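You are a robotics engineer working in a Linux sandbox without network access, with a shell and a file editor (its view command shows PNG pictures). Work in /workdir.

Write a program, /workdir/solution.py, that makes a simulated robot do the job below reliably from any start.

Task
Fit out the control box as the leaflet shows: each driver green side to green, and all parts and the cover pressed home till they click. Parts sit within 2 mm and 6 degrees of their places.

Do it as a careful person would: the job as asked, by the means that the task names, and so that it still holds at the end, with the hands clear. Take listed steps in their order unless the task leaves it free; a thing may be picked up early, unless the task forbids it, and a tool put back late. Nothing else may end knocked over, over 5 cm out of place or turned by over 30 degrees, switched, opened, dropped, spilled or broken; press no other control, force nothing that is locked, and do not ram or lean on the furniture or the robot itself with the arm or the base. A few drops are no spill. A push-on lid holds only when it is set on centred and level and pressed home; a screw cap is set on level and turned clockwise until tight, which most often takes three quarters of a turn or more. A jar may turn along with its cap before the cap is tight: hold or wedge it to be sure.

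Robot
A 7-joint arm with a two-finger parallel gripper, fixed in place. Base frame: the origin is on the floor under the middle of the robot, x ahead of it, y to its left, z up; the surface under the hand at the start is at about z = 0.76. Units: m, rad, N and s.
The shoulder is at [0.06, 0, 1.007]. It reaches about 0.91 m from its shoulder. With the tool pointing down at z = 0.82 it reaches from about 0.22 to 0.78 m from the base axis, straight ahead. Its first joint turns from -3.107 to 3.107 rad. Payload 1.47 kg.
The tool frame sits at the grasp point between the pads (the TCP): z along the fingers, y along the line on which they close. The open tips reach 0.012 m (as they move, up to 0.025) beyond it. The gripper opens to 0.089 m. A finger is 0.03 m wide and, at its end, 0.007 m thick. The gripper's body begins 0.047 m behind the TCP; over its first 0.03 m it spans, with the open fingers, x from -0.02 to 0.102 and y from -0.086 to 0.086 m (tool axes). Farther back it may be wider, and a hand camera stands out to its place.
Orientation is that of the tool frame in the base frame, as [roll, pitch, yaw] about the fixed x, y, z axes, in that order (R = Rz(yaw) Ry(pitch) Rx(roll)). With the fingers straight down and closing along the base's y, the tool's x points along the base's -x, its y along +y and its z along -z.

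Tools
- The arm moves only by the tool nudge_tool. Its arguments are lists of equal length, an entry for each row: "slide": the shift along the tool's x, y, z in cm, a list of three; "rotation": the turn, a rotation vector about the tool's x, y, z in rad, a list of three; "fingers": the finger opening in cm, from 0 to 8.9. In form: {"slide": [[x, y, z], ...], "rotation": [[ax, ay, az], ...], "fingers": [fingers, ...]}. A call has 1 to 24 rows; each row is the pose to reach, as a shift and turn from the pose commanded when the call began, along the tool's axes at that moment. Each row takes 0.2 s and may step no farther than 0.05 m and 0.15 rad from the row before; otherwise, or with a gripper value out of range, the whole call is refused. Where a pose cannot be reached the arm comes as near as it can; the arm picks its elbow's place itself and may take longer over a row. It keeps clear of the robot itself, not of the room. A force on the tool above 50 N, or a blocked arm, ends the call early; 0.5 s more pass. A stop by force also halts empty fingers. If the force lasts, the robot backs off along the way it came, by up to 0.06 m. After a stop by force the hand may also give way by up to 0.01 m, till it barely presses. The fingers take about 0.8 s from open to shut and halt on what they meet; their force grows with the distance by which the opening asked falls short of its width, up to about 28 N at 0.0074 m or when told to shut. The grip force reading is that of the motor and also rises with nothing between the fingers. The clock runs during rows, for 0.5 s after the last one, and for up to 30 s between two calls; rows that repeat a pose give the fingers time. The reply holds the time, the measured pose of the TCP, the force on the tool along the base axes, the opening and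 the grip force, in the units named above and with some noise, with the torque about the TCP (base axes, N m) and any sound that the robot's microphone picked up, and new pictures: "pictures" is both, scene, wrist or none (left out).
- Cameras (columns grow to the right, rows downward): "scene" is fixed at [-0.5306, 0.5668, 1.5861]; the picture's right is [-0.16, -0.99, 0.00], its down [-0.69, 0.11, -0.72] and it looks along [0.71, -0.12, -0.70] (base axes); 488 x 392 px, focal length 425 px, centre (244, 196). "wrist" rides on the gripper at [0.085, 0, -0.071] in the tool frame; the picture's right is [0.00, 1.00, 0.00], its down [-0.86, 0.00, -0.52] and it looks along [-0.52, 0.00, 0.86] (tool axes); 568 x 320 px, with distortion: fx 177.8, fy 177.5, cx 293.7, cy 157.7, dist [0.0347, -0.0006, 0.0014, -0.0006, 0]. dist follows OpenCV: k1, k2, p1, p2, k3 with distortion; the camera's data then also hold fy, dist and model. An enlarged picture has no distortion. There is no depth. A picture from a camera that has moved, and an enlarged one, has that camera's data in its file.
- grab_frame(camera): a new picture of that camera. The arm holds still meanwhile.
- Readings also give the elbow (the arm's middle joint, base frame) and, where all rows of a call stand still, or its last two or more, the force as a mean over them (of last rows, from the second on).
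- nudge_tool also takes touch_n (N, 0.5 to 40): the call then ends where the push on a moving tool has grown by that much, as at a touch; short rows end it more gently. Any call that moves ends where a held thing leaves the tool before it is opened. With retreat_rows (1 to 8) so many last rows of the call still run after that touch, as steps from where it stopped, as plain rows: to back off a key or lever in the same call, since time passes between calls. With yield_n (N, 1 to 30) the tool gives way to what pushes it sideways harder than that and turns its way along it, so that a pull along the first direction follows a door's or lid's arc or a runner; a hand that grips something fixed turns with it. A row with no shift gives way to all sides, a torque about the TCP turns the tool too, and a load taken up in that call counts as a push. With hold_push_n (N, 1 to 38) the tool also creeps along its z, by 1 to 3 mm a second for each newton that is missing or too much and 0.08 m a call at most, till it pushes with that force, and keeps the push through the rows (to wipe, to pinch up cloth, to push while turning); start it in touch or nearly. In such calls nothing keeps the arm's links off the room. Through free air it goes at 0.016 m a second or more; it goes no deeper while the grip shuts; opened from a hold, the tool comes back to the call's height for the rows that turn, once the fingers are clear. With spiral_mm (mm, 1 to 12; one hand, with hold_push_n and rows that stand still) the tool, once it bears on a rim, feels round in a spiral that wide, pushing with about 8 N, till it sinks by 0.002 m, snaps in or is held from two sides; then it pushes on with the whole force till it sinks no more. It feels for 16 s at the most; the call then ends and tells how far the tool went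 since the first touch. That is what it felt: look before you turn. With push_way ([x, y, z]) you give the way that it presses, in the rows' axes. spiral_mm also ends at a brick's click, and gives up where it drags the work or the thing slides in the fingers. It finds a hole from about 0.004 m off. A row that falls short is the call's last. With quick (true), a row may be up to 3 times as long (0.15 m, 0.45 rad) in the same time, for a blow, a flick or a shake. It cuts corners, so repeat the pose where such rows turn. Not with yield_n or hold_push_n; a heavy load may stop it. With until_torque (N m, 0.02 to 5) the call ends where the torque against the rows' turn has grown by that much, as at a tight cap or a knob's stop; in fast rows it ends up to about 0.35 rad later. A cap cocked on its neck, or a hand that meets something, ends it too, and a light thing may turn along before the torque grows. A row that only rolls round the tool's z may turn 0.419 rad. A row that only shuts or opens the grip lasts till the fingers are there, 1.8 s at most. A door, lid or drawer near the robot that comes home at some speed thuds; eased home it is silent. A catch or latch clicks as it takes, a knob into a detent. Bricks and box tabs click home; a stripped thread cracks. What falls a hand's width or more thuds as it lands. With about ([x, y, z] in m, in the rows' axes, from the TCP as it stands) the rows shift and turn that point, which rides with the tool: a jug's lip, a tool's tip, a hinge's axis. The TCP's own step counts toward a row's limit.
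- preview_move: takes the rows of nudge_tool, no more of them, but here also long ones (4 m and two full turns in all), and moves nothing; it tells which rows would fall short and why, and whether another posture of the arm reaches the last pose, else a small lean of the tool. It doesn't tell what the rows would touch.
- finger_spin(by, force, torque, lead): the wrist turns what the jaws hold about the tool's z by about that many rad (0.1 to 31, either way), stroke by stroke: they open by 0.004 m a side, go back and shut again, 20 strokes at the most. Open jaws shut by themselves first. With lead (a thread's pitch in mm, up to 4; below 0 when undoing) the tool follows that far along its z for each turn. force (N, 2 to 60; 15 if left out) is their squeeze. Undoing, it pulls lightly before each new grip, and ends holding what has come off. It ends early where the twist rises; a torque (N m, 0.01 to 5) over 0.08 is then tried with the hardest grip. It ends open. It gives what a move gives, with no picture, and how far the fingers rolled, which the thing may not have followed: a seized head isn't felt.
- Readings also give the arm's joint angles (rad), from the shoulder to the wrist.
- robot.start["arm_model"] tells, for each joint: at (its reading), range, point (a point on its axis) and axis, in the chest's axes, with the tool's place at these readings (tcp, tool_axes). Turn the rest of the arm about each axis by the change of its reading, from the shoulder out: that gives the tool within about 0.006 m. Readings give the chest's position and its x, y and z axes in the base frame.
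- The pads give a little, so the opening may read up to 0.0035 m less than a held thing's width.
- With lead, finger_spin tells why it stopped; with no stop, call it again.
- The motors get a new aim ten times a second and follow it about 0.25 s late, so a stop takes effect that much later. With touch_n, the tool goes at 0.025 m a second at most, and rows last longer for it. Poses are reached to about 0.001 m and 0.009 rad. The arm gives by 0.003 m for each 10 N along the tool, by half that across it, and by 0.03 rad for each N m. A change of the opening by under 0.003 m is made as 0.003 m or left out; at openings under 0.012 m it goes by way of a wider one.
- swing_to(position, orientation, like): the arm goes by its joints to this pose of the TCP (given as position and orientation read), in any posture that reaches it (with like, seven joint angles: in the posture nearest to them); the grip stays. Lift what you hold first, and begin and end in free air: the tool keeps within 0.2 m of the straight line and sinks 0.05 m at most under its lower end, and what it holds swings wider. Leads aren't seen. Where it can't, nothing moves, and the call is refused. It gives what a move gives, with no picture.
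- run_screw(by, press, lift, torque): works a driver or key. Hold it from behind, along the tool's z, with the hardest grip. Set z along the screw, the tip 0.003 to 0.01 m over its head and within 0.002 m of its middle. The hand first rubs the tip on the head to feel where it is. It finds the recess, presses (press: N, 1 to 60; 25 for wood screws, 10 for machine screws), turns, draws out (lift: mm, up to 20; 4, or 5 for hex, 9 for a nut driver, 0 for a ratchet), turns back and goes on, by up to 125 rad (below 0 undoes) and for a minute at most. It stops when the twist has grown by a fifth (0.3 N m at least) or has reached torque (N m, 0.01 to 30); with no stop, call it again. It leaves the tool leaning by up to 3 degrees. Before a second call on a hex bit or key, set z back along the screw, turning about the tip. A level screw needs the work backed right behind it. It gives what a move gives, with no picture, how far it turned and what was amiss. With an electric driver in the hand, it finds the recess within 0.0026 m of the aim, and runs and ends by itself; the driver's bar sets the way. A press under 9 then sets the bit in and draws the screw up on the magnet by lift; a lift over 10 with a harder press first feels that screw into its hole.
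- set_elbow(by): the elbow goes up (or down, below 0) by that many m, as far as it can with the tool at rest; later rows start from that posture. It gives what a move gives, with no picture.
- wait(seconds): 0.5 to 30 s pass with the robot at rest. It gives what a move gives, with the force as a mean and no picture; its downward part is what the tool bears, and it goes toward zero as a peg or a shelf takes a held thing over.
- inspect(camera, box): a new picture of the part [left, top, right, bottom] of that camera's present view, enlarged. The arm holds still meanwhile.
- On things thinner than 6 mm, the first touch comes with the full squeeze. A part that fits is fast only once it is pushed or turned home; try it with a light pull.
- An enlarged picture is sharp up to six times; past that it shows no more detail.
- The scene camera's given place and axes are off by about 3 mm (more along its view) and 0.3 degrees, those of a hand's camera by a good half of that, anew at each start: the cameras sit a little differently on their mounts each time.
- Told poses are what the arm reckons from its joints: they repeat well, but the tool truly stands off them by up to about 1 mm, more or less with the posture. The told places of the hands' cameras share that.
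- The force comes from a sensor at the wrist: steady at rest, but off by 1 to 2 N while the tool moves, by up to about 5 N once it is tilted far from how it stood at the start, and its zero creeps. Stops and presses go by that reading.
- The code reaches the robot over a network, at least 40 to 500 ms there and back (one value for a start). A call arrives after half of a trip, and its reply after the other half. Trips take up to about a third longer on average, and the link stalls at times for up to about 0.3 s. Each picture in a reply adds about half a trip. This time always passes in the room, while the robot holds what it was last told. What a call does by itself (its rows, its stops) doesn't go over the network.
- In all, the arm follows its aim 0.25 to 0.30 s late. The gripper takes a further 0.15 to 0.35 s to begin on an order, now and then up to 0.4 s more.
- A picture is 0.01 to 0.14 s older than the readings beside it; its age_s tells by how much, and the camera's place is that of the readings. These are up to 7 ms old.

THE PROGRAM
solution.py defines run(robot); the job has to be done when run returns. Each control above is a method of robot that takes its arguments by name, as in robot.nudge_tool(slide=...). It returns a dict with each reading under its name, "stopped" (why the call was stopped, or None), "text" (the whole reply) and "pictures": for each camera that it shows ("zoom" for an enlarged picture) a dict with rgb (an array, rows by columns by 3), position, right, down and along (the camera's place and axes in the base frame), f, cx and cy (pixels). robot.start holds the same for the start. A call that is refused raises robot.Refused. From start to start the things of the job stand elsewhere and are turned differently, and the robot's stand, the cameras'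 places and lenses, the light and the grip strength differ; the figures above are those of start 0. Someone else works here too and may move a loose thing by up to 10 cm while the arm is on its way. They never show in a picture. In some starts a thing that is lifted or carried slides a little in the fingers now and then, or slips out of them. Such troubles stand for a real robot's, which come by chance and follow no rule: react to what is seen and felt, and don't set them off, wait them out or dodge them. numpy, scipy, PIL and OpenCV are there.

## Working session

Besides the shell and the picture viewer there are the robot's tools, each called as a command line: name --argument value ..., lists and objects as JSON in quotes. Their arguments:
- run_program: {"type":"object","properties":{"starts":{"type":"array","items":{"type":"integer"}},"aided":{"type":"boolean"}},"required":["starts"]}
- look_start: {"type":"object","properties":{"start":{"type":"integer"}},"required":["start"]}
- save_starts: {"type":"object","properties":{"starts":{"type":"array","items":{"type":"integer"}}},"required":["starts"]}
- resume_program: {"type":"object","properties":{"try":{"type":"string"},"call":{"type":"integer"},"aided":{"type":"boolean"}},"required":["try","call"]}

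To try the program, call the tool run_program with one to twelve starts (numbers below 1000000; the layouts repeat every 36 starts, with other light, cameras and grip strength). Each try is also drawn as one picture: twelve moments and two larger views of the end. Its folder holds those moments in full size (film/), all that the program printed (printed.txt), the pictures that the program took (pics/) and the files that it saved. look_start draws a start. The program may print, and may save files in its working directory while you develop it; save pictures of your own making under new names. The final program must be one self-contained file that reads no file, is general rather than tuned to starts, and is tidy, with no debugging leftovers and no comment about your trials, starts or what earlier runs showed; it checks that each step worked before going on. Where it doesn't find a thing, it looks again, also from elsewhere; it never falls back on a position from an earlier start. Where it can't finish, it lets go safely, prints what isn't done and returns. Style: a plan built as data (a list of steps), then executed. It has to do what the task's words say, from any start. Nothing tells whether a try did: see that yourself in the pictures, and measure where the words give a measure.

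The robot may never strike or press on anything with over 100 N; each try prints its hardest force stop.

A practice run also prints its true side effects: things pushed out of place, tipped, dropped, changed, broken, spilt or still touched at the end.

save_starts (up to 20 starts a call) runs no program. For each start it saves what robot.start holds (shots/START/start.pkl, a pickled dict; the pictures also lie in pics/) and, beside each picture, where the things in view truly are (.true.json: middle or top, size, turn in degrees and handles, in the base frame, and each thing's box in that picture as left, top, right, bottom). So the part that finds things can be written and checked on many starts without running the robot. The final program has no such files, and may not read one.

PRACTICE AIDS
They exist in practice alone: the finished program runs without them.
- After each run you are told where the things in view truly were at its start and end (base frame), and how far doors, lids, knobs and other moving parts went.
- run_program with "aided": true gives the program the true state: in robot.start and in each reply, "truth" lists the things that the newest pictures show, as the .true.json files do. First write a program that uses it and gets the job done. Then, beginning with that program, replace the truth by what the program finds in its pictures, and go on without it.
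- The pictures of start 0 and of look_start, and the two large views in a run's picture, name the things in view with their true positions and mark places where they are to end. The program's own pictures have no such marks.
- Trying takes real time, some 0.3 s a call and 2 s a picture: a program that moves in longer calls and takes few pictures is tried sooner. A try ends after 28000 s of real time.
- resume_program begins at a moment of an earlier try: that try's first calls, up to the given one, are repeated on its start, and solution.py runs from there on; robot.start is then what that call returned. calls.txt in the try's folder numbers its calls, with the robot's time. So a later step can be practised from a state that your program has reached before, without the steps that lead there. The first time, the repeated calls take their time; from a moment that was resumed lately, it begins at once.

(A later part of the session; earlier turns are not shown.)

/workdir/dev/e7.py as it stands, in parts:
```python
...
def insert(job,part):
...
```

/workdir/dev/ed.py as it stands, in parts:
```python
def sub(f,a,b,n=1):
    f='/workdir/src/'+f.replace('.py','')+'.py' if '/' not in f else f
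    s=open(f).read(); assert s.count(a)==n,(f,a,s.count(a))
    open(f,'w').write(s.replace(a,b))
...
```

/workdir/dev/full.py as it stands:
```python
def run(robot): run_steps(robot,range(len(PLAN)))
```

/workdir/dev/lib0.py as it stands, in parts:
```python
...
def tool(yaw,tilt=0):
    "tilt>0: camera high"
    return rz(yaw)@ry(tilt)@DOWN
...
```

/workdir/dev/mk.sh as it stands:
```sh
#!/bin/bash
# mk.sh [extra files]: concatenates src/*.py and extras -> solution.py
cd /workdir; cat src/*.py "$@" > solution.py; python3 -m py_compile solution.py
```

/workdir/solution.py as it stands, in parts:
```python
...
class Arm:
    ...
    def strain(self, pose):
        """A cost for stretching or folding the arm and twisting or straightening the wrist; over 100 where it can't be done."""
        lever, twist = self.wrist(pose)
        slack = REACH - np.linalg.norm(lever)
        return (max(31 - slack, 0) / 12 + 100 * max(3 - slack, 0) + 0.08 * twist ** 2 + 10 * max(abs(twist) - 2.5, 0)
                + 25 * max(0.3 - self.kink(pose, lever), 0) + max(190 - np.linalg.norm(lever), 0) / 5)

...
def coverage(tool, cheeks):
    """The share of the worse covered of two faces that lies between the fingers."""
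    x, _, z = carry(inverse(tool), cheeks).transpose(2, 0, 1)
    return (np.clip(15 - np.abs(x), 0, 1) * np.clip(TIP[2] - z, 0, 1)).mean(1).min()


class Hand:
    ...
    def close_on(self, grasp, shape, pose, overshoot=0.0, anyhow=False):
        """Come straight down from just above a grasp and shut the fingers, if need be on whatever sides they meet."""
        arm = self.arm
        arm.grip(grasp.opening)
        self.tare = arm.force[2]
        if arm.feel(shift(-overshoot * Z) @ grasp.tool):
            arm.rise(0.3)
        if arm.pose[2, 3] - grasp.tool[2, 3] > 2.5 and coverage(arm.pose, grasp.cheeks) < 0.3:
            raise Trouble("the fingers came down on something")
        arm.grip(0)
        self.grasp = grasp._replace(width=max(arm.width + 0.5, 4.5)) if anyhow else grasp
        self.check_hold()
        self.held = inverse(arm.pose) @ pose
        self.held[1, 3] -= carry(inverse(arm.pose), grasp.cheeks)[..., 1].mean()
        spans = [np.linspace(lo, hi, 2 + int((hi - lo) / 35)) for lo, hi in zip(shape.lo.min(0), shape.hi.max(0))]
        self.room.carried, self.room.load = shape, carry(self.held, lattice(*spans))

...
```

View /tmp/m.png

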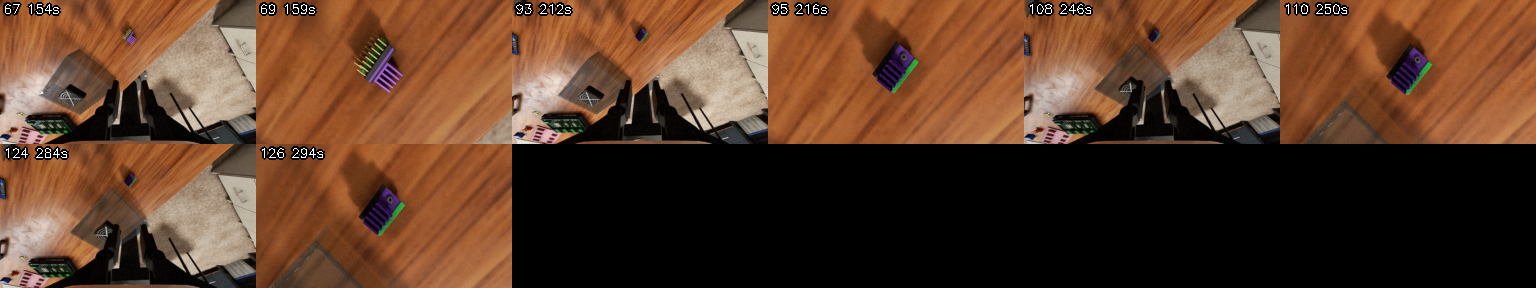

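```bash
cd /workdir && cat dev/ed.py && python - <<'E'
import sys; sys.path.insert(0,'dev')
from ed import *
sub('f_hand','''        if arm.pose[2, 3] - grasp.tool[2, 3] > 2.5 and coverage(arm.pose, grasp.cheeks) < 0.3:
''','''        short = arm.pose[2, 3] - grasp.tool[2, 3]
        if short > 2.5 and coverage(arm.pose, grasp.cheeks) < 0.3:
            self.room.stale |= short > 20
''')
sub('d_arm','''"""A cost for stretching or folding the arm and twisting or straightening the wrist; over 100 where it can't be done."""''','''"""A cost for stretching or folding the arm and twisting or straightening the wrist; over 100 if it can't."""''')
E
bash dev/mk.sh && awk 'length>120{print FILENAME": "FNR}' solution.py; python -m pyflakes solution.py 2>&1 | head; cat src/a_geom.py src/c_vision.py
```

```text
def sub(f,a,b,n=1):
    f='/workdir/src/'+f.replace('.py','')+'.py' if '/' not in f else f
    s=open(f).read(); assert s.count(a)==n,(f,a,s.count(a))
    open(f,'w').write(s.replace(a,b))
def between(f,a,b,new):
    f='/workdir/src/'+f.replace('.py','')+'.py' if '/' not in f else f
    s=open(f).read(); i=s.index(a); j=s.index(b,i+1) if b else len(s)
    open(f,'w').write(s[:i]+new+s[j:])
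python3.13: No module named pyflakes
"""Fit out the control box: four drivers, two fuses, the relay and the cover.

The parts lie on their sides. Each one is carried to a clear spot at the bench's
front edge, gripped there from the side, turned upright, lined up over its socket
with the wrist camera and pressed home. Lengths are in mm, angles in rad, and a
pose is a 4 x 4 matrix in the base frame.
"""
import re
from collections import namedtuple
from contextlib import suppress
from functools import lru_cache
from itertools import combinations, product

import cv2
import numpy as np
from numpy.lib.stride_tricks import sliding_window_view
from scipy.spatial import ConvexHull
from scipy.spatial.transform import Rotation

BENCH = 760.0
X, Y, Z = np.eye(3)
AROUND = 0 * X, X, -X, Y, -Y


class Trouble(Exception):
    """A step did not go as planned and may be tried again."""


class NoRoom(Trouble):
    """The hand can't get to a place."""


# ---------------------------------------------------------------- geometry

def unit(v):
    return v / np.maximum(np.linalg.norm(v, axis=-1, keepdims=True), 1e-12)


def shift(v):
    pose = np.eye(4)
    pose[:3, 3] = v
    return pose


def turn(v):
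    pose = np.eye(4)
    pose[:3, :3] = cv2.Rodrigues(np.asarray(v, float))[0]
    return pose


FLIPS = np.eye(4), turn(np.pi * Z)


def turn_about(point, v):
    return shift(point) @ turn(v) @ shift(-point)


def turn_onto(a, b):
    """The shortest turn that takes one direction onto another, as a vector."""
    return unit(np.cross(a, b)) * np.arccos(np.clip(a @ b, -1, 1))


def inverse(pose):
    return np.linalg.inv(pose)


def carry(pose, points):
    return np.asarray(points) @ pose[:3, :3].T + pose[:3, 3]


def turn_vector(pose):
    return Rotation.from_matrix(pose[:3, :3]).as_rotvec()


def heading(v):
    return np.arctan2(v[1], v[0])


def level(angle):
    return np.array([np.cos(angle), np.sin(angle), 0.0])


def wrap(angle, period=2 * np.pi):
    return (angle + period / 2) % period - period / 2


def axes_of(pose):
    return shift(-pose[:3, 3]) @ pose


def lattice(*axes):
    return np.stack(np.meshgrid(*axes, indexing="ij"), -1).reshape(-1, len(axes))


def sheet(xs, ys, z):
    return lattice(xs, ys, [z]).reshape(len(xs), len(ys), 3)


def gap(a, b):
    """The level distance between two points."""
    return np.linalg.norm((a - b)[:2])


class Shape:
    """A rigid thing made of blocks (x0, x1, y0, y1, z0, z1, colour)."""

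    def __init__(self, blocks, step=1.2):
        self.blocks = blocks
        bounds = np.array([b[:6] for b in blocks], float).reshape(-1, 3, 2)
        self.lo, self.hi = bounds.min(2), bounds.max(2)
        self.colours = sorted({b[6] for b in blocks})
        self.colour = np.array([self.colours.index(b[6]) for b in blocks])
        self.middle = (self.lo.min(0) + self.hi.max(0)) / 2
        self.radius = np.linalg.norm(self.hi.max(0) - self.middle)
        self.corners = np.concatenate([lattice(*b) for b in bounds])
        sides = ConvexHull(self.corners).equations
        weight = np.average((self.lo + self.hi) / 2, 0, (self.hi - self.lo).prod(1))
        feet = weight - (sides @ [*weight, 1])[:, None] * sides[:, :3]
        self.rests = -sides[(feet @ sides[:, :3].T + sides[:, 3]).max(1) < 1e-6, :3]
        points, axes = [], []
        for lo, hi in zip(self.lo, self.hi):
            for axis in range(3):
                count = min(int((hi - lo)[axis] / step), 24)
                spans = [(lo[k], hi[k]) for k in range(3)]
                spans[axis] = np.linspace(lo[axis], hi[axis], count + 2)[1:-1]
                points.append(lattice(*spans))
                axes += [axis] * (4 * count)
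        self.edge_points, self.edge_ways = np.concatenate(points), np.eye(3)[axes]

    def cast(self, origin, rays):
        """Each ray's first hit: distance in ray lengths, block (-1: none) and face axis."""
        slope = (1 / np.where(np.abs(rays) < 1e-9, 1e-9, rays)).astype(np.float32)
        enter, leave = [], np.inf
        for k in range(3):
            a = slope[:, k, None] * (self.lo[:, k] - origin[k]).astype(np.float32)
            b = slope[:, k, None] * (self.hi[:, k] - origin[k]).astype(np.float32)
            enter.append(np.minimum(a, b))
            leave = np.minimum(leave, np.maximum(a, b))
        hit = np.maximum(np.maximum(enter[0], enter[1]), enter[2])
        hit[(hit > leave) | (hit < 0)] = np.inf
        rows, block = np.arange(len(rays)), hit.argmin(1)
        face = np.argmax([e[rows, block] for e in enter], 0)
        hit = hit[rows, block]
        return hit, np.where(np.isfinite(hit), block, -1), face

    def lowest(self, pose):
        return carry(pose, self.corners)[:, 2].min()

    def settled(self, pose, floor=BENCH):
        """The nearest pose in which the shape rests on a level floor."""
        ups = self.rests @ pose[:3, :3].T
        pose = turn_about(carry(pose, self.middle), turn_onto(ups[ups[:, 2].argmax()], Z)) @ pose
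        return shift(Z * (floor - self.lowest(pose))) @ pose

    def height(self, points):
        """The height of the shape's top at the points (in the shape's frame); 0 beside it."""
        over = ((points[:, None, :2] > self.lo[:, :2]) & (points[:, None, :2] < self.hi[:, :2])).all(2)
        return (over * self.hi[:, 2]).max(1)

    def cheeks(self, axis):
        """Points on the two outermost faces across an axis, which a grip along it bears on."""
        sides = []
        for bounds, end in ((self.lo, self.lo[:, axis].min()), (self.hi, self.hi[:, axis].max())):
            outer = np.abs(bounds[:, axis] - end) < 0.5
            lo, hi = self.lo[outer].min(0), self.hi[outer].max(0)
            lo[axis] = hi[axis] = end
            sides.append(np.unique(lattice(*np.linspace(lo, hi, 13)[1::2].T), axis=0))
        return np.array(sides)

    def distance(self, points):
        """How far the points (in the shape's frame) are from the shape."""
        gaps = np.maximum(np.maximum(self.lo - points[:, None], points[:, None] - self.hi), 0)
        return np.sqrt((gaps ** 2).sum(2).min(1))


def surface(things, points):
    """The height of the bench, or of whichever of the (shape, pose) pairs stands there."""
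    tops = [pose[2, 3] + shape.height(carry(inverse(pose), points)) for shape, pose in things]
    return np.max([np.where(top > pose[2, 3], top, 0) for top, (_, pose) in zip(tops, things)]
                  + [np.full(len(points), BENCH)], 0)


# ---------------------------------------------------------------- pictures

# Each colour: middle and half width of its hue (degrees), then ranges of saturation and brightness.
COLOURS = {
    "purple": (274, 22, 0.33, 2, 0.1, 2),
    "lilac": (276, 18, 0.16, 2, 0.55, 2),
    "peach": (37, 9, 0.15, 0.62, 0.85, 2),
    "red": (357, 11, 0.55, 2, 0.25, 2),
    "yellow": (51, 10, 0.5, 2, 0.5, 2),
    "blue": (219, 16, 0.45, 2, 0.15, 2),
    "green": (120, 34, 0.42, 2, 0.2, 2),
    "teal": (178, 16, 0.5, 2, 0.3, 2),
    "board": (150, 24, 0.4, 2, 0.06, 0.5),
    "black": (0, 200, -1, 0.5, -1, 0.36),
    "dark": (0, 200, -1, 2, -1, 0.17),
    "white": (0, 200, -1, 0.27, 0.45, 2),
    "smoke": (24, 30, 0.1, 0.58, 0.2, 0.62),
    "tan": (25, 9, 0.53, 0.9, 0.35, 2),
    "pink": (332, 26, 0.12, 0.5, 0.35, 2),
}
# What else a colour may look like, in deep shade or in glare.
GUISES = {"black": "dark", "purple": "lilac", "orange": "glint"}
# Colours close to the bench's: ranges of hue and richness, counted from the wood nearby.
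NEAR_WOOD = {"wood": (-9, 8, -0.18, 0.13), "orange": (-19, 14, 0.11, 2), "brass": (8, 38, -0.4, 0.15)}
# How much a smooth patch of a driver's colour counts, and how much a ribbed patch of no clear colour.
DRIVER_SIGNS = {"purple": (0.7, 0.15), "orange": (0.25, 0.4)}


def within(value, low, high, blur):
    return np.clip(np.minimum(value - low, high - value) / (2 * blur) + 0.5, 0, 1)


def camera_pose(picture):
    pose = shift(1000 * np.array(picture["position"]))
    pose[:3, :3] = Rotation.from_matrix(np.array([picture[k] for k in ("right", "down", "along")]).T).as_matrix()
    return pose


class View:
    """A picture without distortion, with the camera's pose and the things known to be in its way."""

    def __init__(self, picture, told, mount, gain, others=()):
        self.told, self.pose, self.others = told, told @ mount, others
        self.focal, self.centre = picture["f"], np.array([picture["cx"], picture["cy"]]) - 0.5
        self.rgb = cv2.GaussianBlur(picture["rgb"] * np.float32(gain / 255), (0, 0), 0.7)
        self.tones = np.sqrt(self.rgb)
        hue, self.saturation, self.brightness = cv2.split(cv2.cvtColor(self.rgb, cv2.COLOR_RGB2HSV))
        self.hue = hue - 18 * (self.brightness - 0.7)
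        self.richness = self.saturation + 0.3 * self.brightness
        self.maps = {}

    @property
    def eye(self):
        return self.pose[:3, 3]

    def colour(self, name):
        """For each pixel, from 0 to 1, how well it fits a colour."""
        if name not in self.maps:
            guise = self.colour(GUISES[name]) * (1 - self.colour("ground")) if name in GUISES else 0
            self.maps[name] = np.maximum(self.classify(name), guise)
        return self.maps[name]

    def beyond_wood(self, values, usual):
        """How far the values lie above those of the wood around each pixel."""
        tan = self.colour("tan") * (np.abs(self.richness - 0.89) < 0.11)
        return values - (cv2.blur(values * tan, (151, 151)) + 0.03 * usual) / (cv2.blur(tan, (151, 151)) + 0.03)

    def classify(self, name):
        if name == "ground":
            return np.maximum(self.colour("wood"), self.colour("pink"))
        if name == "edge":
            return within(cv2.morphologyEx(self.tones, cv2.MORPH_GRADIENT, np.ones((5, 5))).max(2), 0.11, 2, 0.04)
        if name == "ribbed":
            return cv2.erode(self.colour("edge"), np.ones((8, 8)))
        if name == "glint":
            return self.colour("peach") * cv2.dilate(self.colour("edge"), np.ones((9, 9)))
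        if name in NEAR_WOOD:
            hue = self.beyond_wood(self.hue, 25)
            richness = self.beyond_wood(self.richness, 0.88)
            return (within(hue, *NEAR_WOOD[name][:2], 2.5) * within(richness, *NEAR_WOOD[name][2:], 0.04)
                    * (1 - self.colour("dark")))
        middle, half, *ranges = COLOURS[name]
        return (within(wrap(self.hue - middle, 360), -half, half, 3) * within(self.saturation, *ranges[:2], 0.06)
                * within(self.brightness, *ranges[2:], 0.05))

    def evidence(self, name):
        """For each pixel, how much it speaks for (1) or against (-1) a surface of that colour."""
        if (name,) not in self.maps:
            glare = 0.55 * self.colour("white") if name in GUISES else 0
            other = (1 - self.colour("ground")) * (0.45 + 0.7 * self.colour("dark") + glare)
            self.maps[name,] = np.maximum(2 * self.colour(name), other) - 1
        return self.maps[name,]

    def project(self, points):
        seen = (points - self.eye) @ self.pose[:3, :3]
        return seen[..., :2] / np.maximum(seen[..., 2:], 1e-3) * self.focal + self.centre

    def shows(self, points):
        pixels = self.project(points)
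        return ((pixels > 2) & (pixels < np.array(self.rgb.shape[1::-1]) - 3)).all(-1)

    def outline(self, shape, pose):
        """A picture that is 1 within a thing's outline, and a little beyond."""
        hull = cv2.convexHull(np.int32(np.clip(self.project(carry(pose, shape.corners)), -9999, 9999)))
        return cv2.polylines(cv2.fillConvexPoly(np.zeros_like(self.hue), hull, 1.0), [hull], True, 1.0, 4)

    def uncovered(self, name):
        """A colour where it doesn't belong to one of the known things."""
        known = [self.outline(shape, pose) for shape, pose in self.others if name in shape.colours]
        return self.colour(name) * (1 - np.max(known + [np.zeros_like(self.hue)], 0))

    def signs(self, name):
        """Signs of a loose part of some colour. A driver's may be lost in glare, but its fins and pins still show."""
        if name not in DRIVER_SIGNS:
            return self.uncovered(name)
        (smooth, faded), ribbed = DRIVER_SIGNS[name], self.colour("ribbed")
        foreign = sum(map(self.colour, {*DRIVER_SIGNS, "red", "yellow", "blue", "pink", "board"} - {name}))
        known = sum(self.outline(*other) for other in self.others)
        return (self.uncovered(name) * np.clip(2 * cv2.blur(ribbed, (11, 11)), smooth, 1)
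                + faded * ribbed * np.clip(1 - 3 * cv2.blur(foreign, (11, 11)) - known, 0, 1))

    def sample(self, image, points):
        """The image's values where a table of points is seen; 0 outside the picture."""
        pixels = self.project(points).astype(np.float32)
        return cv2.remap(image, pixels[..., 0], pixels[..., 1], cv2.INTER_LINEAR)


# ---------------------------------------------------------------- fitting shapes to pictures

Matches = namedtuple("Matches", "points normals offsets weights")


def depth_of(things, eye, rays):
    """Distance, in ray lengths, to the nearest of some (shape, pose) pairs."""
    hits = [shape.cast(carry(inverse(pose), eye), rays @ pose[:3, :3])[0] for shape, pose in things]
    return np.min(hits + [np.full(len(rays), np.inf)], 0)


def visible_edges(view, shape, pose):
    """Points on the edges in sight: place, direction, normal, and the colours on both sides."""
    eye = carry(inverse(pose), view.eye)
    rays = shape.edge_points - eye
    normals = np.cross(shape.edge_ways, unit(rays))
    keep = np.flatnonzero(view.shows(carry(pose, shape.edge_points)) & (np.linalg.norm(normals, axis=1) > 0.3))
    keep = keep[shape.cast(eye, rays[keep])[0] > 0.9997]
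    rays, normals, ways = rays[keep], unit(normals[keep]), shape.edge_ways[keep]
    colours, faces, clear = [], [], True
    for side in (-0.25, 0.25):
        _, block, face = shape.cast(eye, rays + side * normals)
        colours.append(np.where(block < 0, -1, shape.colour[block]))
        faces.append(face)
        clear &= depth_of(view.others, view.eye, (rays + 3 * side * normals) @ pose[:3, :3].T) > 1
    keep = clear & ((colours[0] != colours[1]) | ((faces[0] != faces[1]) & (colours[0] >= 0)))
    return (carry(pose, eye + rays[keep]), ways[keep] @ pose[:3, :3].T, normals[keep] @ pose[:3, :3].T,
            colours[0][keep], colours[1][keep])


def match_edges(view, shape, pose, reach):
    """How far, across each edge in sight, the best fitting edge of the picture lies."""
    points, ways, normals, before, after = visible_edges(view, shape, pose)
    if not len(points):
        return Matches(points, normals, np.zeros(0), np.zeros(0))
    pixel = np.linalg.norm(points.mean(0) - view.eye) / view.focal
    step = max(pixel / 2, reach / 14)
    count = max(int(reach / step), 2)
    offsets = np.arange(-count - 5, count + 6) * step
    lines = points[:, None] + offsets[:, None] * normals[:, None]
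    tones = sum(view.sample(view.tones, lines + k * pixel * ways[:, None]) for k in (-2, 0, 2)) / 3
    slope = np.linalg.norm(tones[:, 5:-3] - tones[:, 3:-5], axis=2)
    fits = np.array([view.sample(view.colour(name), lines) for name in shape.colours])
    rows = np.arange(len(points))
    one, other = fits[before, rows], fits[after, rows]
    one, other = np.where(before[:, None] < 0, 1 - other, one), np.where(after[:, None] < 0, 1 - one, other)
    agree = (0.3 + np.maximum(one[:, :-10], one[:, 2:-8])) * (0.3 + np.maximum(other[:, 10:], other[:, 8:-2])) / 1.69
    left, middle, right = slope[:, :-2], slope[:, 1:-1], slope[:, 2:]
    quality = ((middle >= left) & (middle >= right)) * middle / (middle + 0.03) * agree
    best = (quality * np.exp(-(offsets[5:-5] / max(reach, 2 * step)) ** 2)).argmax(1)
    left, middle, right = left[rows, best], middle[rows, best], right[rows, best]
    found = offsets[best + 5] + step * np.clip((right - left) / (2 * (2 * middle - left - right) + 1e-6), -1, 1)
    return Matches(points, normals, found, quality[rows, best] * np.where(before == after, 0.4, 1))


def motion_rows(matches, frame):
    """How each match's offset changes with a small shift and turn along and about a frame's axes."""
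    normals = matches.normals @ frame[:3, :3]
    return np.c_[normals, np.cross(carry(inverse(frame), matches.points), normals)]


def robust_step(rows, offsets, weights, scale, slack, drift):
    """The small motion that best explains the offsets, held back by a prior of the given slack."""
    step, prior = np.zeros(rows.shape[1]), 1 / np.asarray(slack, float) ** 2
    for _ in range(5):
        trust = weights / (1 + ((offsets - rows @ step) / scale) ** 2) / (4 * scale) ** 2
        step = np.linalg.solve((rows.T * trust) @ rows + np.diag(prior), (rows.T * trust) @ offsets - prior * drift)
    return step


def moved(pose, step):
    return pose @ shift(step[:3]) @ turn(step[3:])


FREE = (20, 20, 20, 0.5, 0.5, 0.5)
RESTING = (20, 20, 0.5, 1e-4, 1e-4, 0.5)
FLAT = (20, 20, 0.01, 1e-4, 1e-4, 0.5)


def fit(shape, pose, views, reaches, slack=FREE, level=False):
    """The pose near the given one at which the shape's edges lie on those of the pictures.

    The slack says how freely it may shift and turn, in its own axes or else in the room's.
    """
    drift = np.zeros(6)
    for reach in reaches:
        matches = Matches(*map(np.concatenate, zip(*[match_edges(v, shape, pose, reach) for v in views])))
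        frame = shift(carry(pose, shape.middle)) if level else pose @ shift(shape.middle)
        step = robust_step(motion_rows(matches, frame), matches.offsets, matches.weights, reach / 3, slack, drift)
        pose, drift = moved(frame, step) @ inverse(frame) @ pose, drift + step
    return pose


def support(shape, pose, views, reach=0.6):
    """How well, from 0 to 1, the pictures bear out the shape's edges."""
    matches = Matches(*map(np.concatenate, zip(*[match_edges(v, shape, pose, reach) for v in views])))
    return (matches.weights * np.exp(-(matches.offsets / (0.7 * reach)) ** 2)).sum() / (len(matches.weights) + 10)


def facing(eye, point):
    """A frame at a point with its z away from the eye."""
    frame = shift(point)
    along = unit(point - eye)
    across = unit(np.cross(along, X if abs(along[0]) < 0.9 else Y))
    frame[:3, :3] = np.array([across, np.cross(along, across), along]).T
    return frame


def square(count, pitch):
    steps = (np.arange(count) - (count - 1) / 2) * pitch
    return sheet(steps, steps, 0)


def colour_score(shape, pose, view):
    """The evidence for the shape's colours, summed over its outline, per mm squared."""
    pitch = shape.radius / 16
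    points = carry(facing(view.eye, carry(pose, shape.middle)), square(34, pitch))
    rays = (points - view.eye).reshape(-1, 3)
    hit, block, _ = shape.cast(carry(inverse(pose), view.eye), rays @ pose[:3, :3])
    seen = np.flatnonzero(np.isfinite(hit) & view.shows(view.eye + rays))
    values = np.array([view.sample(view.evidence(name), points).ravel() for name in shape.colours])
    return values[shape.colour[block[seen]], seen].sum() * pitch ** 2


def colour_rating(shape, pose, views):
    """The evidence for the shape's colours, on the scale of the support for its edges."""
    return 0.25 * sum(colour_score(shape, pose, view) for view in views) / shape.radius ** 2


@lru_cache(None)
def portraits(shape):
    """Small pictures of a shape's colours from all round, and the frames that they were drawn in."""
    k = np.arange(200) + 0.5
    up = 1 - k / 100
    ways = np.c_[np.sqrt(1 - up ** 2) * np.cos(2.4 * k), np.sqrt(1 - up ** 2) * np.sin(2.4 * k), up]
    frames, pictures = [], []
    for eye in shape.middle + 175 * ways:
        frames.append(facing(eye, shape.middle))
        _, block, _ = shape.cast(eye, carry(frames[-1], square(48, shape.radius / 24)).reshape(-1, 3) - eye)
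        colours = np.where(block < 0, -1, shape.colour[block]).reshape(24, 2, 24, 2)
        pictures.append([(colours == c).mean((1, 3)) for c in range(len(shape.colours))])
    return frames, np.array(pictures, np.float32).reshape(len(frames), -1)


def rough_poses(shape, view, near, count):
    """The unlike poses, near a point, in which the shape's colours fit the picture best."""
    frames, pictures = portraits(shape)
    pitch, slide = shape.radius / 12, 8
    maps = [cv2.GaussianBlur(view.evidence(name), (0, 0), 1.2) for name in shape.colours]
    found = []
    for roll in np.arange(36) * np.pi / 18:
        frame = facing(view.eye, near) @ turn(roll * Z)
        patch = np.array([view.sample(m, carry(frame, square(24 + 2 * slide, pitch))) for m in maps])
        windows = sliding_window_view(patch, (24, 24), (1, 2)).transpose(1, 2, 0, 3, 4)
        scores = pictures @ windows.reshape(-1, pictures.shape[1]).T
        for k in np.argsort(-scores.max(1))[:12]:
            offset = (np.array(divmod(scores[k].argmax(), 2 * slide + 1)) - slide) * pitch
            found.append((scores[k].max(), frame @ shift([*offset, 0]) @ inverse(frames[k])))
    poses = []
    for _, pose in sorted(found, key=lambda f: -f[0]):
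        if len(poses) < count and all(np.trace(pose[:3, :3].T @ p[:3, :3]) < 2.85 for p in poses):
            poses.append(pose)
    return poses


def colour_shares(shape, pose, view, colour):
    """How much of the colour seen around a shape lies within its outline, and how much of the outline it fills."""
    points = carry(facing(view.eye, carry(pose, shape.middle)), square(50, shape.radius / 16))
    rays = (points - view.eye).reshape(-1, 3)
    seen = view.sample(view.uncovered(colour), points).ravel()
    inside = seen[np.isfinite(depth_of([(shape, pose)], view.eye, rays))]
    return inside.sum() / (seen.sum() + 10), inside.sum() / (len(inside) + 1)


def find_pose(shape, views, near, things, expected, guesses):
    """How well the pictures show a loose part near a point, among known things, and its pose.

    Poses in which it is expected are favoured; guesses from earlier pictures are only tried as well.
    """
    def along_sight(pose, view, floor):
        way = unit(carry(pose, shape.middle) - view.eye)
        return shift(way * (floor - shape.lowest(pose)) / way[2]) @ pose

    def rated(pose, slack, bonus, give=1.5):
        pose = fit(shape, pose, views, (2.5, 1.8, 1.2, 0.8), slack, level=True)
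        corners = carry(pose, shape.corners)
        sunk = np.clip((surface(things, corners) - corners[:, 2]).max() - give, 0, 5)
        score = bonus * support(shape, pose, views) - 0.04 * sunk
        return score + colour_rating(shape, pose, views), score, pose

    def tried(pose, view):
        floor = surface(things, carry(pose, [shape.middle]))[0]
        rest = along_sight(shape.settled(pose, shape.lowest(pose)), view, floor)
        return [rated(pose, FREE, 1), rated(rest, RESTING, 1.15)]

    results = [rated(pose, RESTING, 1.5, PIN + 1.5) for pose in expected]
    for pose in guesses:
        results += tried(pose, views[0])
    lowest = surface(things, near + square(3, 12).reshape(-1, 3)).min()
    for view in views:
        for pose in rough_poses(shape, view, near, 4):
            poses = [along_sight(pose, view, lowest + rise) for rise in (0, 3, 6, 10, 15, 20, 26)]
            results += tried(max(poses, key=lambda p: colour_rating(shape, p, views)), view)
    best = max(results, key=lambda result: result[0])[2]
    for axis, view in product((X, Y, Z), views):
        results += tried(best @ turn_about(shape.middle, np.pi * axis), view)
    dice = np.random.default_rng(0)
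    for k in range(24):
        results.sort(key=lambda result: -result[0])
        pose = results[k % 3][2]
        jolt = shift(dice.normal(0, (0.8, 0.8, 2))) @ turn_about(carry(pose, shape.middle), dice.normal(0, 0.1, 3))
        results += tried(jolt @ pose, views[k % 2])
    return max(results, key=lambda result: result[0])[1:]


def peaks(scores, spacing, count):
    """The indices of the highest points of a map, each some way from the others."""
    scores, found = scores.copy(), []
    for _ in range(count):
        i, j = np.unravel_index(scores.argmax(), scores.shape)
        found.append((i, j))
        scores[max(i - spacing, 0):i + spacing + 1, max(j - spacing, 0):j + spacing + 1] = -np.inf
    return found


def standing_poses(shape, view, grid, count):
    """The likeliest poses of a big thing on the bench, within a grid of points 4 mm apart."""
    raised = grid + Z * 0.75 * shape.hi[:, 2].max()
    maps = [view.sample(view.evidence(name), raised) for name in shape.colours]
    maps.append(0.5 * view.sample(view.colour("ground") - 0.5, grid))
    margin, eye = int(shape.radius / 4) + 2, 3000 * Z
    maps = [np.pad(m, margin) for m in maps]
    yaws, scores = np.arange(72) * np.pi / 36, []
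    for yaw in yaws:
        points = carry(turn(-yaw * Z), square(2 * margin + 1, 4))
        block = shape.cast(eye, points.reshape(-1, 3) - eye)[1].reshape(points.shape[:2])
        colours = np.where(block < 0, len(shape.colours), shape.colour[block])
        colours[np.linalg.norm(points, axis=2) > 4 * margin] = -1
        scores.append(sum(cv2.matchTemplate(m, np.float32(colours == k), cv2.TM_CCORR) for k, m in enumerate(maps)))
    scores, grid_yaw = np.array(scores), heading(grid[1, 0] - grid[0, 0])
    return [shift(grid[i, j]) @ turn(Z * (grid_yaw + yaws[scores[:, i, j].argmax()]))
            for i, j in peaks(scores.max(0), 15, count)]


def spots(view, colour, grid):
    """Part-sized patches of a colour within a grid of points 2 mm apart, as (score, place) pairs."""
    seen = view.sample(view.signs(colour), grid)
    _, patch, sizes, _ = cv2.connectedComponentsWithStats(cv2.dilate(np.uint8(seen > 0.5), np.ones((2, 2))))
    seen[(patch > 0) & (sizes[patch, 2:4].max(2) > 22)] *= 0.2
    radii = 2 * np.linalg.norm(square(29, 1), axis=2)
    ring = within(radii, 19, 27, 1)
    scores = (cv2.filter2D(seen, -1, 4 * within(radii, -9, 13, 4))
              * (0.15 + cv2.filter2D(view.sample(view.colour("ground"), grid), -1, ring / ring.sum()) ** 2))
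    scores *= scores >= cv2.dilate(scores, np.ones((5, 5)))
    return [(scores[p], grid[p]) for p in peaks(scores, 9, 6) if scores[p] > 8]


def perched_poses(views, near):
    """Poses of the cover as it may lie aslant on something near a point, found from its fan's white grille."""
    radii = 2 * np.linalg.norm(square(29, 1), axis=2)
    disc, ring = within(radii, -9, 17, 1), within(radii, 21, 27, 1)
    grids = np.array([near * [1, 1, 0] + Z * (BENCH + height) + square(130, 2) for height in range(56, 104, 2)])
    scores = []
    for view in views:
        wires = np.maximum(view.tones.min(2) - cv2.GaussianBlur(view.tones.min(2), (0, 0), 4), 0)
        scores.append([cv2.filter2D(view.sample(wires, g), -1, disc / disc.sum() - ring / ring.sum()) for g in grids])
    grille, slants = grids.reshape(-1, 3)[np.min(scores, 0).argmax()], np.arange(-4, 5) * 0.13
    poses = [shift(grille) @ turn(slant) @ turn(yaw * Z) @ shift(-58 * Z)
             for slant, yaw in product(lattice(slants, slants, [0]), np.arange(18) * np.pi / 18)]
    poses = [pose for pose in poses if -5 < COVER.lowest(pose) - BENCH < (22 if pose[2, 2] > 0.999 else 6)]
    poses.sort(key=lambda pose: -support(COVER, pose, views, 4))
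    return [fit(COVER, pose, views, (6, 4, 3, 2, 1.5, 1), (5, 5, 5, 0.2, 0.2, 0.2)) for pose in poses[:8]]


def leaflet_poses(view, grid):
    """For each of some turns, where within a grid of points the leaflet would cover the most white."""
    face, places = lattice([0], np.linspace(-205, 205, 21), np.linspace(5, 295, 10)), grid.reshape(-1, 3)
    for yaw in heading(grid[1, 0] - grid[0, 0]) + np.arange(-3, 4) * 0.1:
        axes = turn(yaw * Z) @ turn(LEAFLET_LEAN * Y)
        scores = view.sample(view.evidence("white"), places[:, None] + carry(axes, face)).sum(1)
        yield shift(places[scores.argmax()]) @ axes


def front_edge(view):
    """A frame on the bench's front edge, x pointing into the bench, and the edge's contrast."""
    chroma = view.saturation * within(view.hue, 10, 40, 3)
    lines = sheet(np.arange(250, 760, 4), np.arange(-450, 451, 10), BENCH)
    found = []
    for angle in np.radians(np.arange(-80, 81)):
        points = carry(turn(angle * Z), lines)
        values, seen = view.sample(chroma, points), view.shows(points)
        step = ((values[3:] - values[:-3]) * (seen[3:] & seen[:-3])).mean(1)
        found.append((step.max(), angle, 256 + 4 * step.argmax()))
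    contrast, angle, distance = max(found)
    return turn(angle * Z) @ shift([distance, 0, BENCH]), contrast


def calibrate(shape, pose, views):
    """The error of the camera's mount, found together with the pose of a thing on the bench."""
    mount, drift = np.eye(4), np.zeros(12)
    slack = FLAT + (2, 2, 3, 0.004, 0.004, 0.004)
    for reach in (5, 4, 3, 2, 1.5, 1, 0.8, 0.6):
        rows, offsets, weights = [], [], []
        for view in views:
            view.pose = view.told @ mount
            matches = match_edges(view, shape, pose, reach)
            rows.append(np.c_[motion_rows(matches, pose), -motion_rows(matches, view.pose)])
            offsets.append(matches.offsets)
            weights.append(matches.weights / 4)
        step = robust_step(*map(np.concatenate, (rows, offsets, weights)), reach / 3, slack, drift)
        pose, mount, drift = moved(pose, step[:6]), moved(mount, step[6:]), drift + step
    return pose, mount
```

```bash
cd /workdir && cp solution.py old/clean_061.py && bash dev/mk.sh dev/dbg.py dev/full.py
```

```text
(no output)
```

run_program --starts '[219,222,232,236,238,240]' --aided true

```text
start 219: the program ran to its end; ended at 2183 s after 996 calls; force stops 1, the hardest at 50 N; side effects: none; picture: runs/061_start219/film.png
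truly, at the start (base frame, m): control box middle [0.672, 0.05, 0.774], turned 178.0 degrees; motor driver middle [0.557, 0.244, 0.767], turned -48.0 degrees; motor driver middle [0.691, 0.317, 0.771], turned 35.0 degrees; motor driver middle [0.736, 0.246, 0.767], turned -122.0 degrees; extruder driver middle [0.771, -0.071, 0.767], turned 107.0 degrees; ten-amp fuse middle [0.688, 0.28, 0.767], turned 48.0 degrees; twenty-amp fuse middle [0.52, -0.004, 0.762], turned 128.0 degrees; bed relay middle [0.558, 0.099, 0.768], turned -37.0 degrees; fan cover middle [0.613, -0.121, 0.789], turned -163.0 degrees
truly, at the end (base frame, m): 
truly, parts that move: test cradle clamp turns from 0 (shut) to 105 (open) degrees: 105 at the start, 105 to 105 on the way, 105 at the end; soldering station heat dial turns from 0 (shut) to 180 (open) degrees: 0 at the start, 0 to 0 on the way, 0 at the end; heat gun trigger slides from 0 (shut) to 8 (open) mm: -0 at the start, -0 to -0 on the way, -0 at the end; reflow hot plate start button slides from 0 (shut) to 3 (open) mm: -0 at the start, -0 to -0 on the way, -0 at the end

start 222: the program ran to its end; ended at 1593 s after 823 calls; force stops 0; side effects: none; picture: runs/061_start222/film.png
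truly, at the start (base frame, m): control box middle [0.512, 0.115, 0.774], turned -16.0 degrees; motor driver middle [0.528, 0.36, 0.772], turned 165.0 degrees; motor driver middle [0.456, 0.243, 0.767], turned -71.0 degrees; motor driver middle [0.643, 0.179, 0.767], turned -8.0 degrees; extruder driver middle [0.431, 0.319, 0.767], turned 112.0 degrees; ten-amp fuse middle [0.599, 0.029, 0.762], turned 56.0 degrees; twenty-amp fuse middle [0.514, 0.01, 0.762], turned -169.0 degrees; bed relay middle [0.638, 0.275, 0.768], turned -115.0 degrees; fan cover middle [0.492, -0.154, 0.789], turned 80.0 degrees; antistatic holder middle [0.542, 0.29, 0.766], turned -90.0 degrees; flux brush middle [0.665, 0.09, 0.769], turned -90.0 degrees; test cradle clamp middle [0.75, 0.057, 0.847], turned to 105.0 degrees (shut 0.0, open 105.0); lithium cell middle [0.698, 0.169, 0.769], turned -85.0 degrees
truly, at the end (base frame, m): control box middle [0.512, 0.115, 0.774], turned -16.0 degrees; motor driver middle [0.534, 0.135, 0.792], turned -16.0 degrees; motor driver middle [0.476, 0.152, 0.792], turned -16.0 degrees; motor driver middle [0.505, 0.143, 0.792], turned -16.0 degrees; extruder driver middle [0.562, 0.126, 0.792], turned -16.0 degrees; ten-amp fuse middle [0.463, 0.107, 0.79], turned -16.0 degrees; bed relay middle [0.522, 0.091, 0.797], turned 163.0 degrees; fan cover middle [0.512, 0.115, 0.806], turned 164.0 degrees; flux brush middle [0.665, 0.09, 0.769], turned -90.0 degrees; antistatic holder middle [0.538, 0.29, 0.766], turned -88.0 degrees; lithium cell middle [0.698, 0.169, 0.769], turned -85.0 degrees; test cradle clamp middle [0.75, 0.057, 0.847], turned to 105.0 degrees (shut 0.0, open 105.0); lithium cell middle [0.761, 0.159, 0.769], turned -85.0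 degrees; driver board middle [0.705, 0.29, 0.764], turned -82.0 degrees; test cradle middle [0.755, -0.01, 0.776], turned -90.0 degrees; black banana plug middle [0.793, 0.01, 0.793], turned -90.0 degrees
truly, parts that move: test cradle clamp turns from 0 (shut) to 105 (open) degrees: 105 at the start, 105 to 105 on the way, 105 at the end; soldering station heat dial turns from 0 (shut) to 180 (open) degrees: 0 at the start, 0 to 0 on the way, 0 at the end; heat gun trigger slides from 0 (shut) to 8 (open) mm: -0 at the start, -0 to -0 on the way, -0 at the end

start 232: the program ran to its end; ended at 1446 s after 702 calls; force stops 1, the hardest at 50 N; side effects: none; picture: runs/061_start232/film.png
truly, at the start (base frame, m): control box middle [0.556, 0.08, 0.774], turned -76.0 degrees; motor driver middle [0.587, 0.199, 0.771], turned -43.0 degrees; motor driver middle [0.44, -0.026, 0.767], turned -105.0 degrees; motor driver middle [0.638, 0.304, 0.767], turned 15.0 degrees; extruder driver middle [0.53, 0.369, 0.772], turned 115.0 degrees; ten-amp fuse middle [0.593, 0.235, 0.767], turned 0.0 degrees; twenty-amp fuse middle [0.46, 0.171, 0.762], turned -83.0 degrees; bed relay middle [0.447, 0.244, 0.768], turned -153.0 degrees; fan cover middle [0.557, -0.215, 0.789], turned 96.0 degrees; tweezers middle [0.67, -0.285, 0.763], turned -2.0 degrees; sensor board middle [0.685, -0.16, 0.764], turned -85.0 degrees; spliced lead middle [0.71, -0.35, 0.764], turned -80.0 degrees; blinker board middle [0.75, -0.18, 0.764], turned -102.0 degrees
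truly, at the end (base frame, m): control box middle [0.556, 0.08, 0.774], turned -76.0 degrees; motor driver middle [0.57, 0.13, 0.792], turned -76.0 degrees; motor driver middle [0.584, 0.071, 0.792], turned -76.0 degrees; motor driver middle [0.577, 0.1, 0.792], turned -76.0 degrees; extruder driver middle [0.591, 0.042, 0.792], turned -76.0 degrees; ten-amp fuse middle [0.525, 0.119, 0.79], turned -77.0 degrees; bed relay middle [0.54, 0.059, 0.797], turned 104.0 degrees; fan cover middle [0.556, 0.08, 0.806], turned 104.0 degrees; flux brush middle [0.665, 0.09, 0.769], turned -90.0 degrees; test cradle clamp middle [0.75, 0.057, 0.847], turned to 105.0 degrees (shut 0.0, open 105.0); lithium cell middle [0.698, 0.169, 0.769], turned -85.0 degrees; antistatic holder middle [0.542, 0.29, 0.766], turned -90.0 degrees; test cradle middle [0.755, -0.01, 0.776], turned -90.0 degrees; lithium cell middle [0.761, 0.159, 0.769], turned -85.0 degrees; black test lead middle [0.812, 0.051, 0.775]; driver board middle [0.705, 0.29, 0.764], turned -82.0 degrees
truly, parts that move: test cradle clamp turns from 0 (shut) to 105 (open) degrees: 105 at the start, 105 to 105 on the way, 105 at the end; bench power supply volts dial turns from 0 (shut) to 270 (open) degrees: 0 at the start, 0 to 0 on the way, 0 at the end; soldering station power switch turns from -12 (shut) to 12 (open) degrees: -12 at the start, -12 to -12 on the way, -12 at the end; heat gun trigger slides from 0 (shut) to 8 (open) mm: -0 at the start, -0 to -0 on the way, -0 at the end; soldering station heat dial turns from 0 (shut) to 180 (open) degrees: 0 at the start, 0 to 0 on the way, 0 at the end

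start 236: the program ran to its end; ended at 6435 s after 2690 calls; force stops 0; side effects: cb x on the floor; picture: runs/061_start236/film.png
truly, at the start (base frame, m): control box middle [0.704, 0.078, 0.774], turned -87.0 degrees; motor driver middle [0.693, 0.2, 0.77], turned -54.0 degrees; motor driver middle [0.685, 0.257, 0.772], turned -116.0 degrees; motor driver middle [0.77, -0.023, 0.767], turned 172.0 degrees; extruder driver middle [0.578, 0.329, 0.767], turned 135.0 degrees; ten-amp fuse middle [0.591, 0.154, 0.762], turned 47.0 degrees; twenty-amp fuse middle [0.619, 0.173, 0.762], turned -146.0 degrees; bed relay middle [0.798, 0.214, 0.768], turned 140.0 degrees; fan cover middle [0.669, -0.145, 0.789], turned 153.0 degrees; antistatic holder middle [0.695, 0.294, 0.766], turned -88.0 degrees
truly, at the end (base frame, m): control box middle [0.659, 0.021, 0.774], turned -87.0 degrees; motor driver middle [0.683, 0.037, 0.792], turned -87.0 degrees; motor driver middle [0.681, 0.067, 0.792], turned -87.0 degrees; extruder driver middle [0.578, 0.329, 0.767], turned 135.0 degrees; ten-amp fuse middle [0.591, 0.154, 0.762], turned 47.0 degrees; twenty-amp fuse middle [0.619, 0.173, 0.762], turned -146.0 degrees; bed relay middle [0.798, 0.214, 0.768], turned 140.0 degrees; fan cover middle [0.668, -0.144, 0.789], turned 153.0 degrees; flux brush middle [0.815, 0.09, 0.769], turned -90.0 degrees; test cradle clamp middle [0.9, 0.057, 0.847], turned to 105.0 degrees (shut 0.0, open 105.0); lithium cell middle [0.848, 0.169, 0.769], turned -85.0 degrees; antistatic holder middle [0.695, 0.294, 0.766], turned -88.0 degrees; test cradle middle [0.905, -0.01, 0.776], turned -90.0 degrees; sensor board middle [0.835, -0.16, 0.764], turned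 -85.0 degrees; lithium cell middle [0.911, 0.159, 0.769], turned -85.0 degrees; black banana plug middle [0.943, 0.01, 0.793], turned -90.0 degrees
truly, parts that move: test cradle clamp turns from 0 (shut) to 105 (open) degrees: 105 at the start, 105 to 105 on the way, 105 at the end; soldering station power switch turns from -12 (shut) to 12 (open) degrees: -12 at the start, -12 to -12 on the way, -12 at the end; heat gun trigger slides from 0 (shut) to 8 (open) mm: -0 at the start, -0 to -0 on the way, -0 at the end; bench power supply power switch turns from -12 (shut) to 12 (open) degrees: -12 at the start, -12 to -12 on the way, -12 at the end; bench power supply volts dial turns from 0 (shut) to 270 (open) degrees: 0 at the start, 0 to 0 on the way, 0 at the end; soldering station heat dial turns from 0 (shut) to 180 (open) degrees: 0 at the start, 0 to 0 on the way, 0 at the end; reflow hot plate start button slides from 0 (shut) to 3 (open) mm: -0 at the start, -0 to -0 on the way, -0 at the end; reflow hot plate power switch turns from -12 (shut) to 12 (open) degrees: -12 at the start, -12 to -12 on the way, -12 at the end

start 238: the program ran to its end; ended at 1193 s after 657 calls; force stops 0; side effects: none; picture: runs/061_start238/film.png
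truly, at the start (base frame, m): control box middle [0.619, -0.05, 0.774], turned 87.0 degrees; motor driver middle [0.63, 0.142, 0.772], turned -1.0 degrees; motor driver middle [0.715, 0.137, 0.767], turned -77.0 degrees; motor driver middle [0.685, 0.075, 0.767], turned -146.0 degrees; extruder driver middle [0.495, 0.031, 0.767], turned 32.0 degrees; ten-amp fuse middle [0.702, 0.196, 0.762], turned 30.0 degrees; twenty-amp fuse middle [0.463, 0.212, 0.762], turned 91.0 degrees; bed relay middle [0.606, 0.185, 0.773], turned 15.0 degrees; fan cover middle [0.596, -0.329, 0.789], turned 96.0 degrees; control box leaflet middle [0.598, 0.471, 0.893], turned -88.0 degrees; antistatic holder middle [0.592, 0.14, 0.766], turned -90.0 degrees
truly, at the end (base frame, m): control box middle [0.619, -0.05, 0.774], turned 87.0 degrees; motor driver middle [0.594, -0.064, 0.792], turned 87.0 degrees; motor driver middle [0.595, -0.034, 0.792], turned 87.0 degrees; motor driver middle [0.592, -0.094, 0.792], turned 87.0 degrees; extruder driver middle [0.597, -0.004, 0.792], turned 87.0 degrees; ten-amp fuse middle [0.638, -0.096, 0.79], turned 86.0 degrees; twenty-amp fuse middle [0.639, -0.068, 0.79], turned 88.0 degrees; bed relay middle [0.641, -0.035, 0.797], turned -93.0 degrees; fan cover middle [0.619, -0.05, 0.806], turned 87.0 degrees; flux brush middle [0.715, -0.06, 0.769], turned -90.0 degrees; test cradle clamp middle [0.8, -0.093, 0.847], turned to 105.0 degrees (shut 0.0, open 105.0); lithium cell middle [0.748, 0.019, 0.769], turned -85.0 degrees; antistatic holder middle [0.592, 0.14, 0.766], turned -90.0 degrees; lithium cell middle [0.811, 0.009, 0.769], turned -85.0 degrees; test cradle middle [0.805, -0.16, 0.776], turned -90.0 degrees; driver board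 middle [0.755, 0.14, 0.764], turned -82.0 degrees
truly, parts that move: test cradle clamp turns from 0 (shut) to 105 (open) degrees: 105 at the start, 105 to 105 on the way, 105 at the end; heat gun trigger slides from 0 (shut) to 8 (open) mm: -0 at the start, -0 to -0 on the way, -0 at the end

start 240: the program ran to its end; ended at 1868 s after 1002 calls; force stops 0; side effects: none; picture: runs/061_start240/film.png
truly, at the start (base frame, m): control box middle [0.622, 0.071, 0.774], turned -172.0 degrees; motor driver middle [0.513, -0.065, 0.767], turned 53.0 degrees; motor driver middle [0.567, 0.258, 0.767], turned 82.0 degrees; motor driver middle [0.754, 0.15, 0.767], turned -6.0 degrees; extruder driver middle [0.684, -0.022, 0.767], turned 177.0 degrees; ten-amp fuse middle [0.685, 0.24, 0.767], turned 64.0 degrees; twenty-amp fuse middle [0.514, 0.165, 0.762], turned 149.0 degrees; bed relay middle [0.646, -0.031, 0.768], turned -170.0 degrees; fan cover middle [0.672, -0.19, 0.789], turned -75.0 degrees
truly, at the end (base frame, m): control box middle [0.622, 0.071, 0.774], turned -172.0 degrees; motor driver middle [0.611, 0.044, 0.792], turned -172.0 degrees; motor driver middle [0.67, 0.052, 0.792], turned -172.0 degrees; motor driver middle [0.64, 0.048, 0.792], turned -172.0 degrees; extruder driver middle [0.581, 0.04, 0.792], turned -172.0 degrees; twenty-amp fuse middle [0.636, 0.094, 0.79], turned -172.0 degrees; bed relay middle [0.603, 0.09, 0.797], turned 8.0 degrees; fan cover middle [0.672, -0.19, 0.789], turned -75.0 degrees
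truly, parts that move: test cradle clamp turns from 0 (shut) to 105 (open) degrees: 105 at the start, 105 to 105 on the way, 105 at the end; heat gun trigger slides from 0 (shut) to 8 (open) mm: -0 at the start, -0 to -0 on the way, -0 at the end
```

```bash
cd /workdir; for s in 219 240; do echo == $s; tail -25 runs/061_start$s/log.txt | cut -c1-200; done
```

```text
== 219
  located [ 678. -128.  760.] tilt 0 head 7 None sup 0.18 pic 57
>>   the fingers don't hold it as they should [t=1982 call 883]
== ck 36140_885
>>   the box or its cover is not where it was seen [t=1998 call 891]
  overhang [624. 573. 891.] None
  overhang [854.  19. 859.] None
   survey
stage [ 578. -440.  760.] head 0.30 edge [492.   0. 760.] cover [ 680. -125.  760.] box [672.  50. 760.] mount [-1.5 -0.1 -0.8]
== ck 36140_918
>>   the box or its cover is not where it was seen [t=2053 call 924]
  overhang [624. 573. 891.] None
  overhang [854.  19. 859.] None
   survey
stage [ 578. -440.  760.] head 0.30 edge [492.   0. 760.] cover [ 678. -124.  760.] box [672.  51. 760.] mount [-1.6  0.1 -0.7]
== ck 36140_951
  located [ 678. -128.  760.] tilt 0 head 8 None sup 0.18 pic 58
>>   the fingers don't hold it as they should [t=2123 call 961]
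== ck 36140_963
>>   the box or its cover is not where it was seen [t=2140 call 969]
  overhang [623. 573. 891.] None
  overhang [853.  19. 859.] None
   survey
stage [ 578. -440.  760.] head 0.30 edge [492.   0. 760.] cover [ 676. -124.  760.] box [672.  51. 760.] mount [-1.7 -0.1 -0.8]
>> GAVE UP [t=2182 call 996]
>> END cpu 165 rss 351 [(-1, -1), (-1, -1), (-1, -1)] [t=2182 call 996]
== 240
stage [ 566. -450.  760.] head 0.28 edge [488.  -9. 760.] cover [ 520. -718.  760.] box [622.  72. 760.] mount [ 1.5  1.8 -3.6]
== ck 46508_886
>>   the box or its cover is not where it was seen [t=1687 call 894]
  overhang [639. 625. 891.] None
  overhang [852.  19. 859.] None
   survey
stage [ 566. -450.  760.] head 0.28 edge [488.  -9. 760.] cover [ 563. -741.  760.] box [622.  72. 760.] mount [ 1.6  1.9 -3.9]
== ck 46508_921
>>   the box or its cover is not where it was seen [t=1748 call 929]
  overhang [630. 629. 891.] None
  overhang [852.  18. 859.] None
   survey
stage [ 566. -450.  760.] head 0.28 edge [488.  -9. 760.] cover [ 517. -724.  760.] box [622.  72. 760.] mount [ 1.8  1.9 -3.8]
== ck 46508_956
>>   the box or its cover is not where it was seen [t=1802 call 963]
  overhang [640. 624. 891.] None
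  overhang [852.  17. 859.] None
   survey
stage [ 566. -450.  760.] head 0.28 edge [488.  -9. 760.] cover [ 562. -743.  760.] box [623.  72. 760.] mount [ 1.7  1.8 -3.8]
== ck 46508_990
>>   out of reach [t=1859 call 996]
== ck 46508_998
>>   the hand has no room to look [t=1865 call 1000]
>> GAVE UP [t=1868 call 1002]
>> END cpu 171 rss 357 [(-1, -1), (-1, -1), (-1, -1)] [t=1868 call 1002]
```

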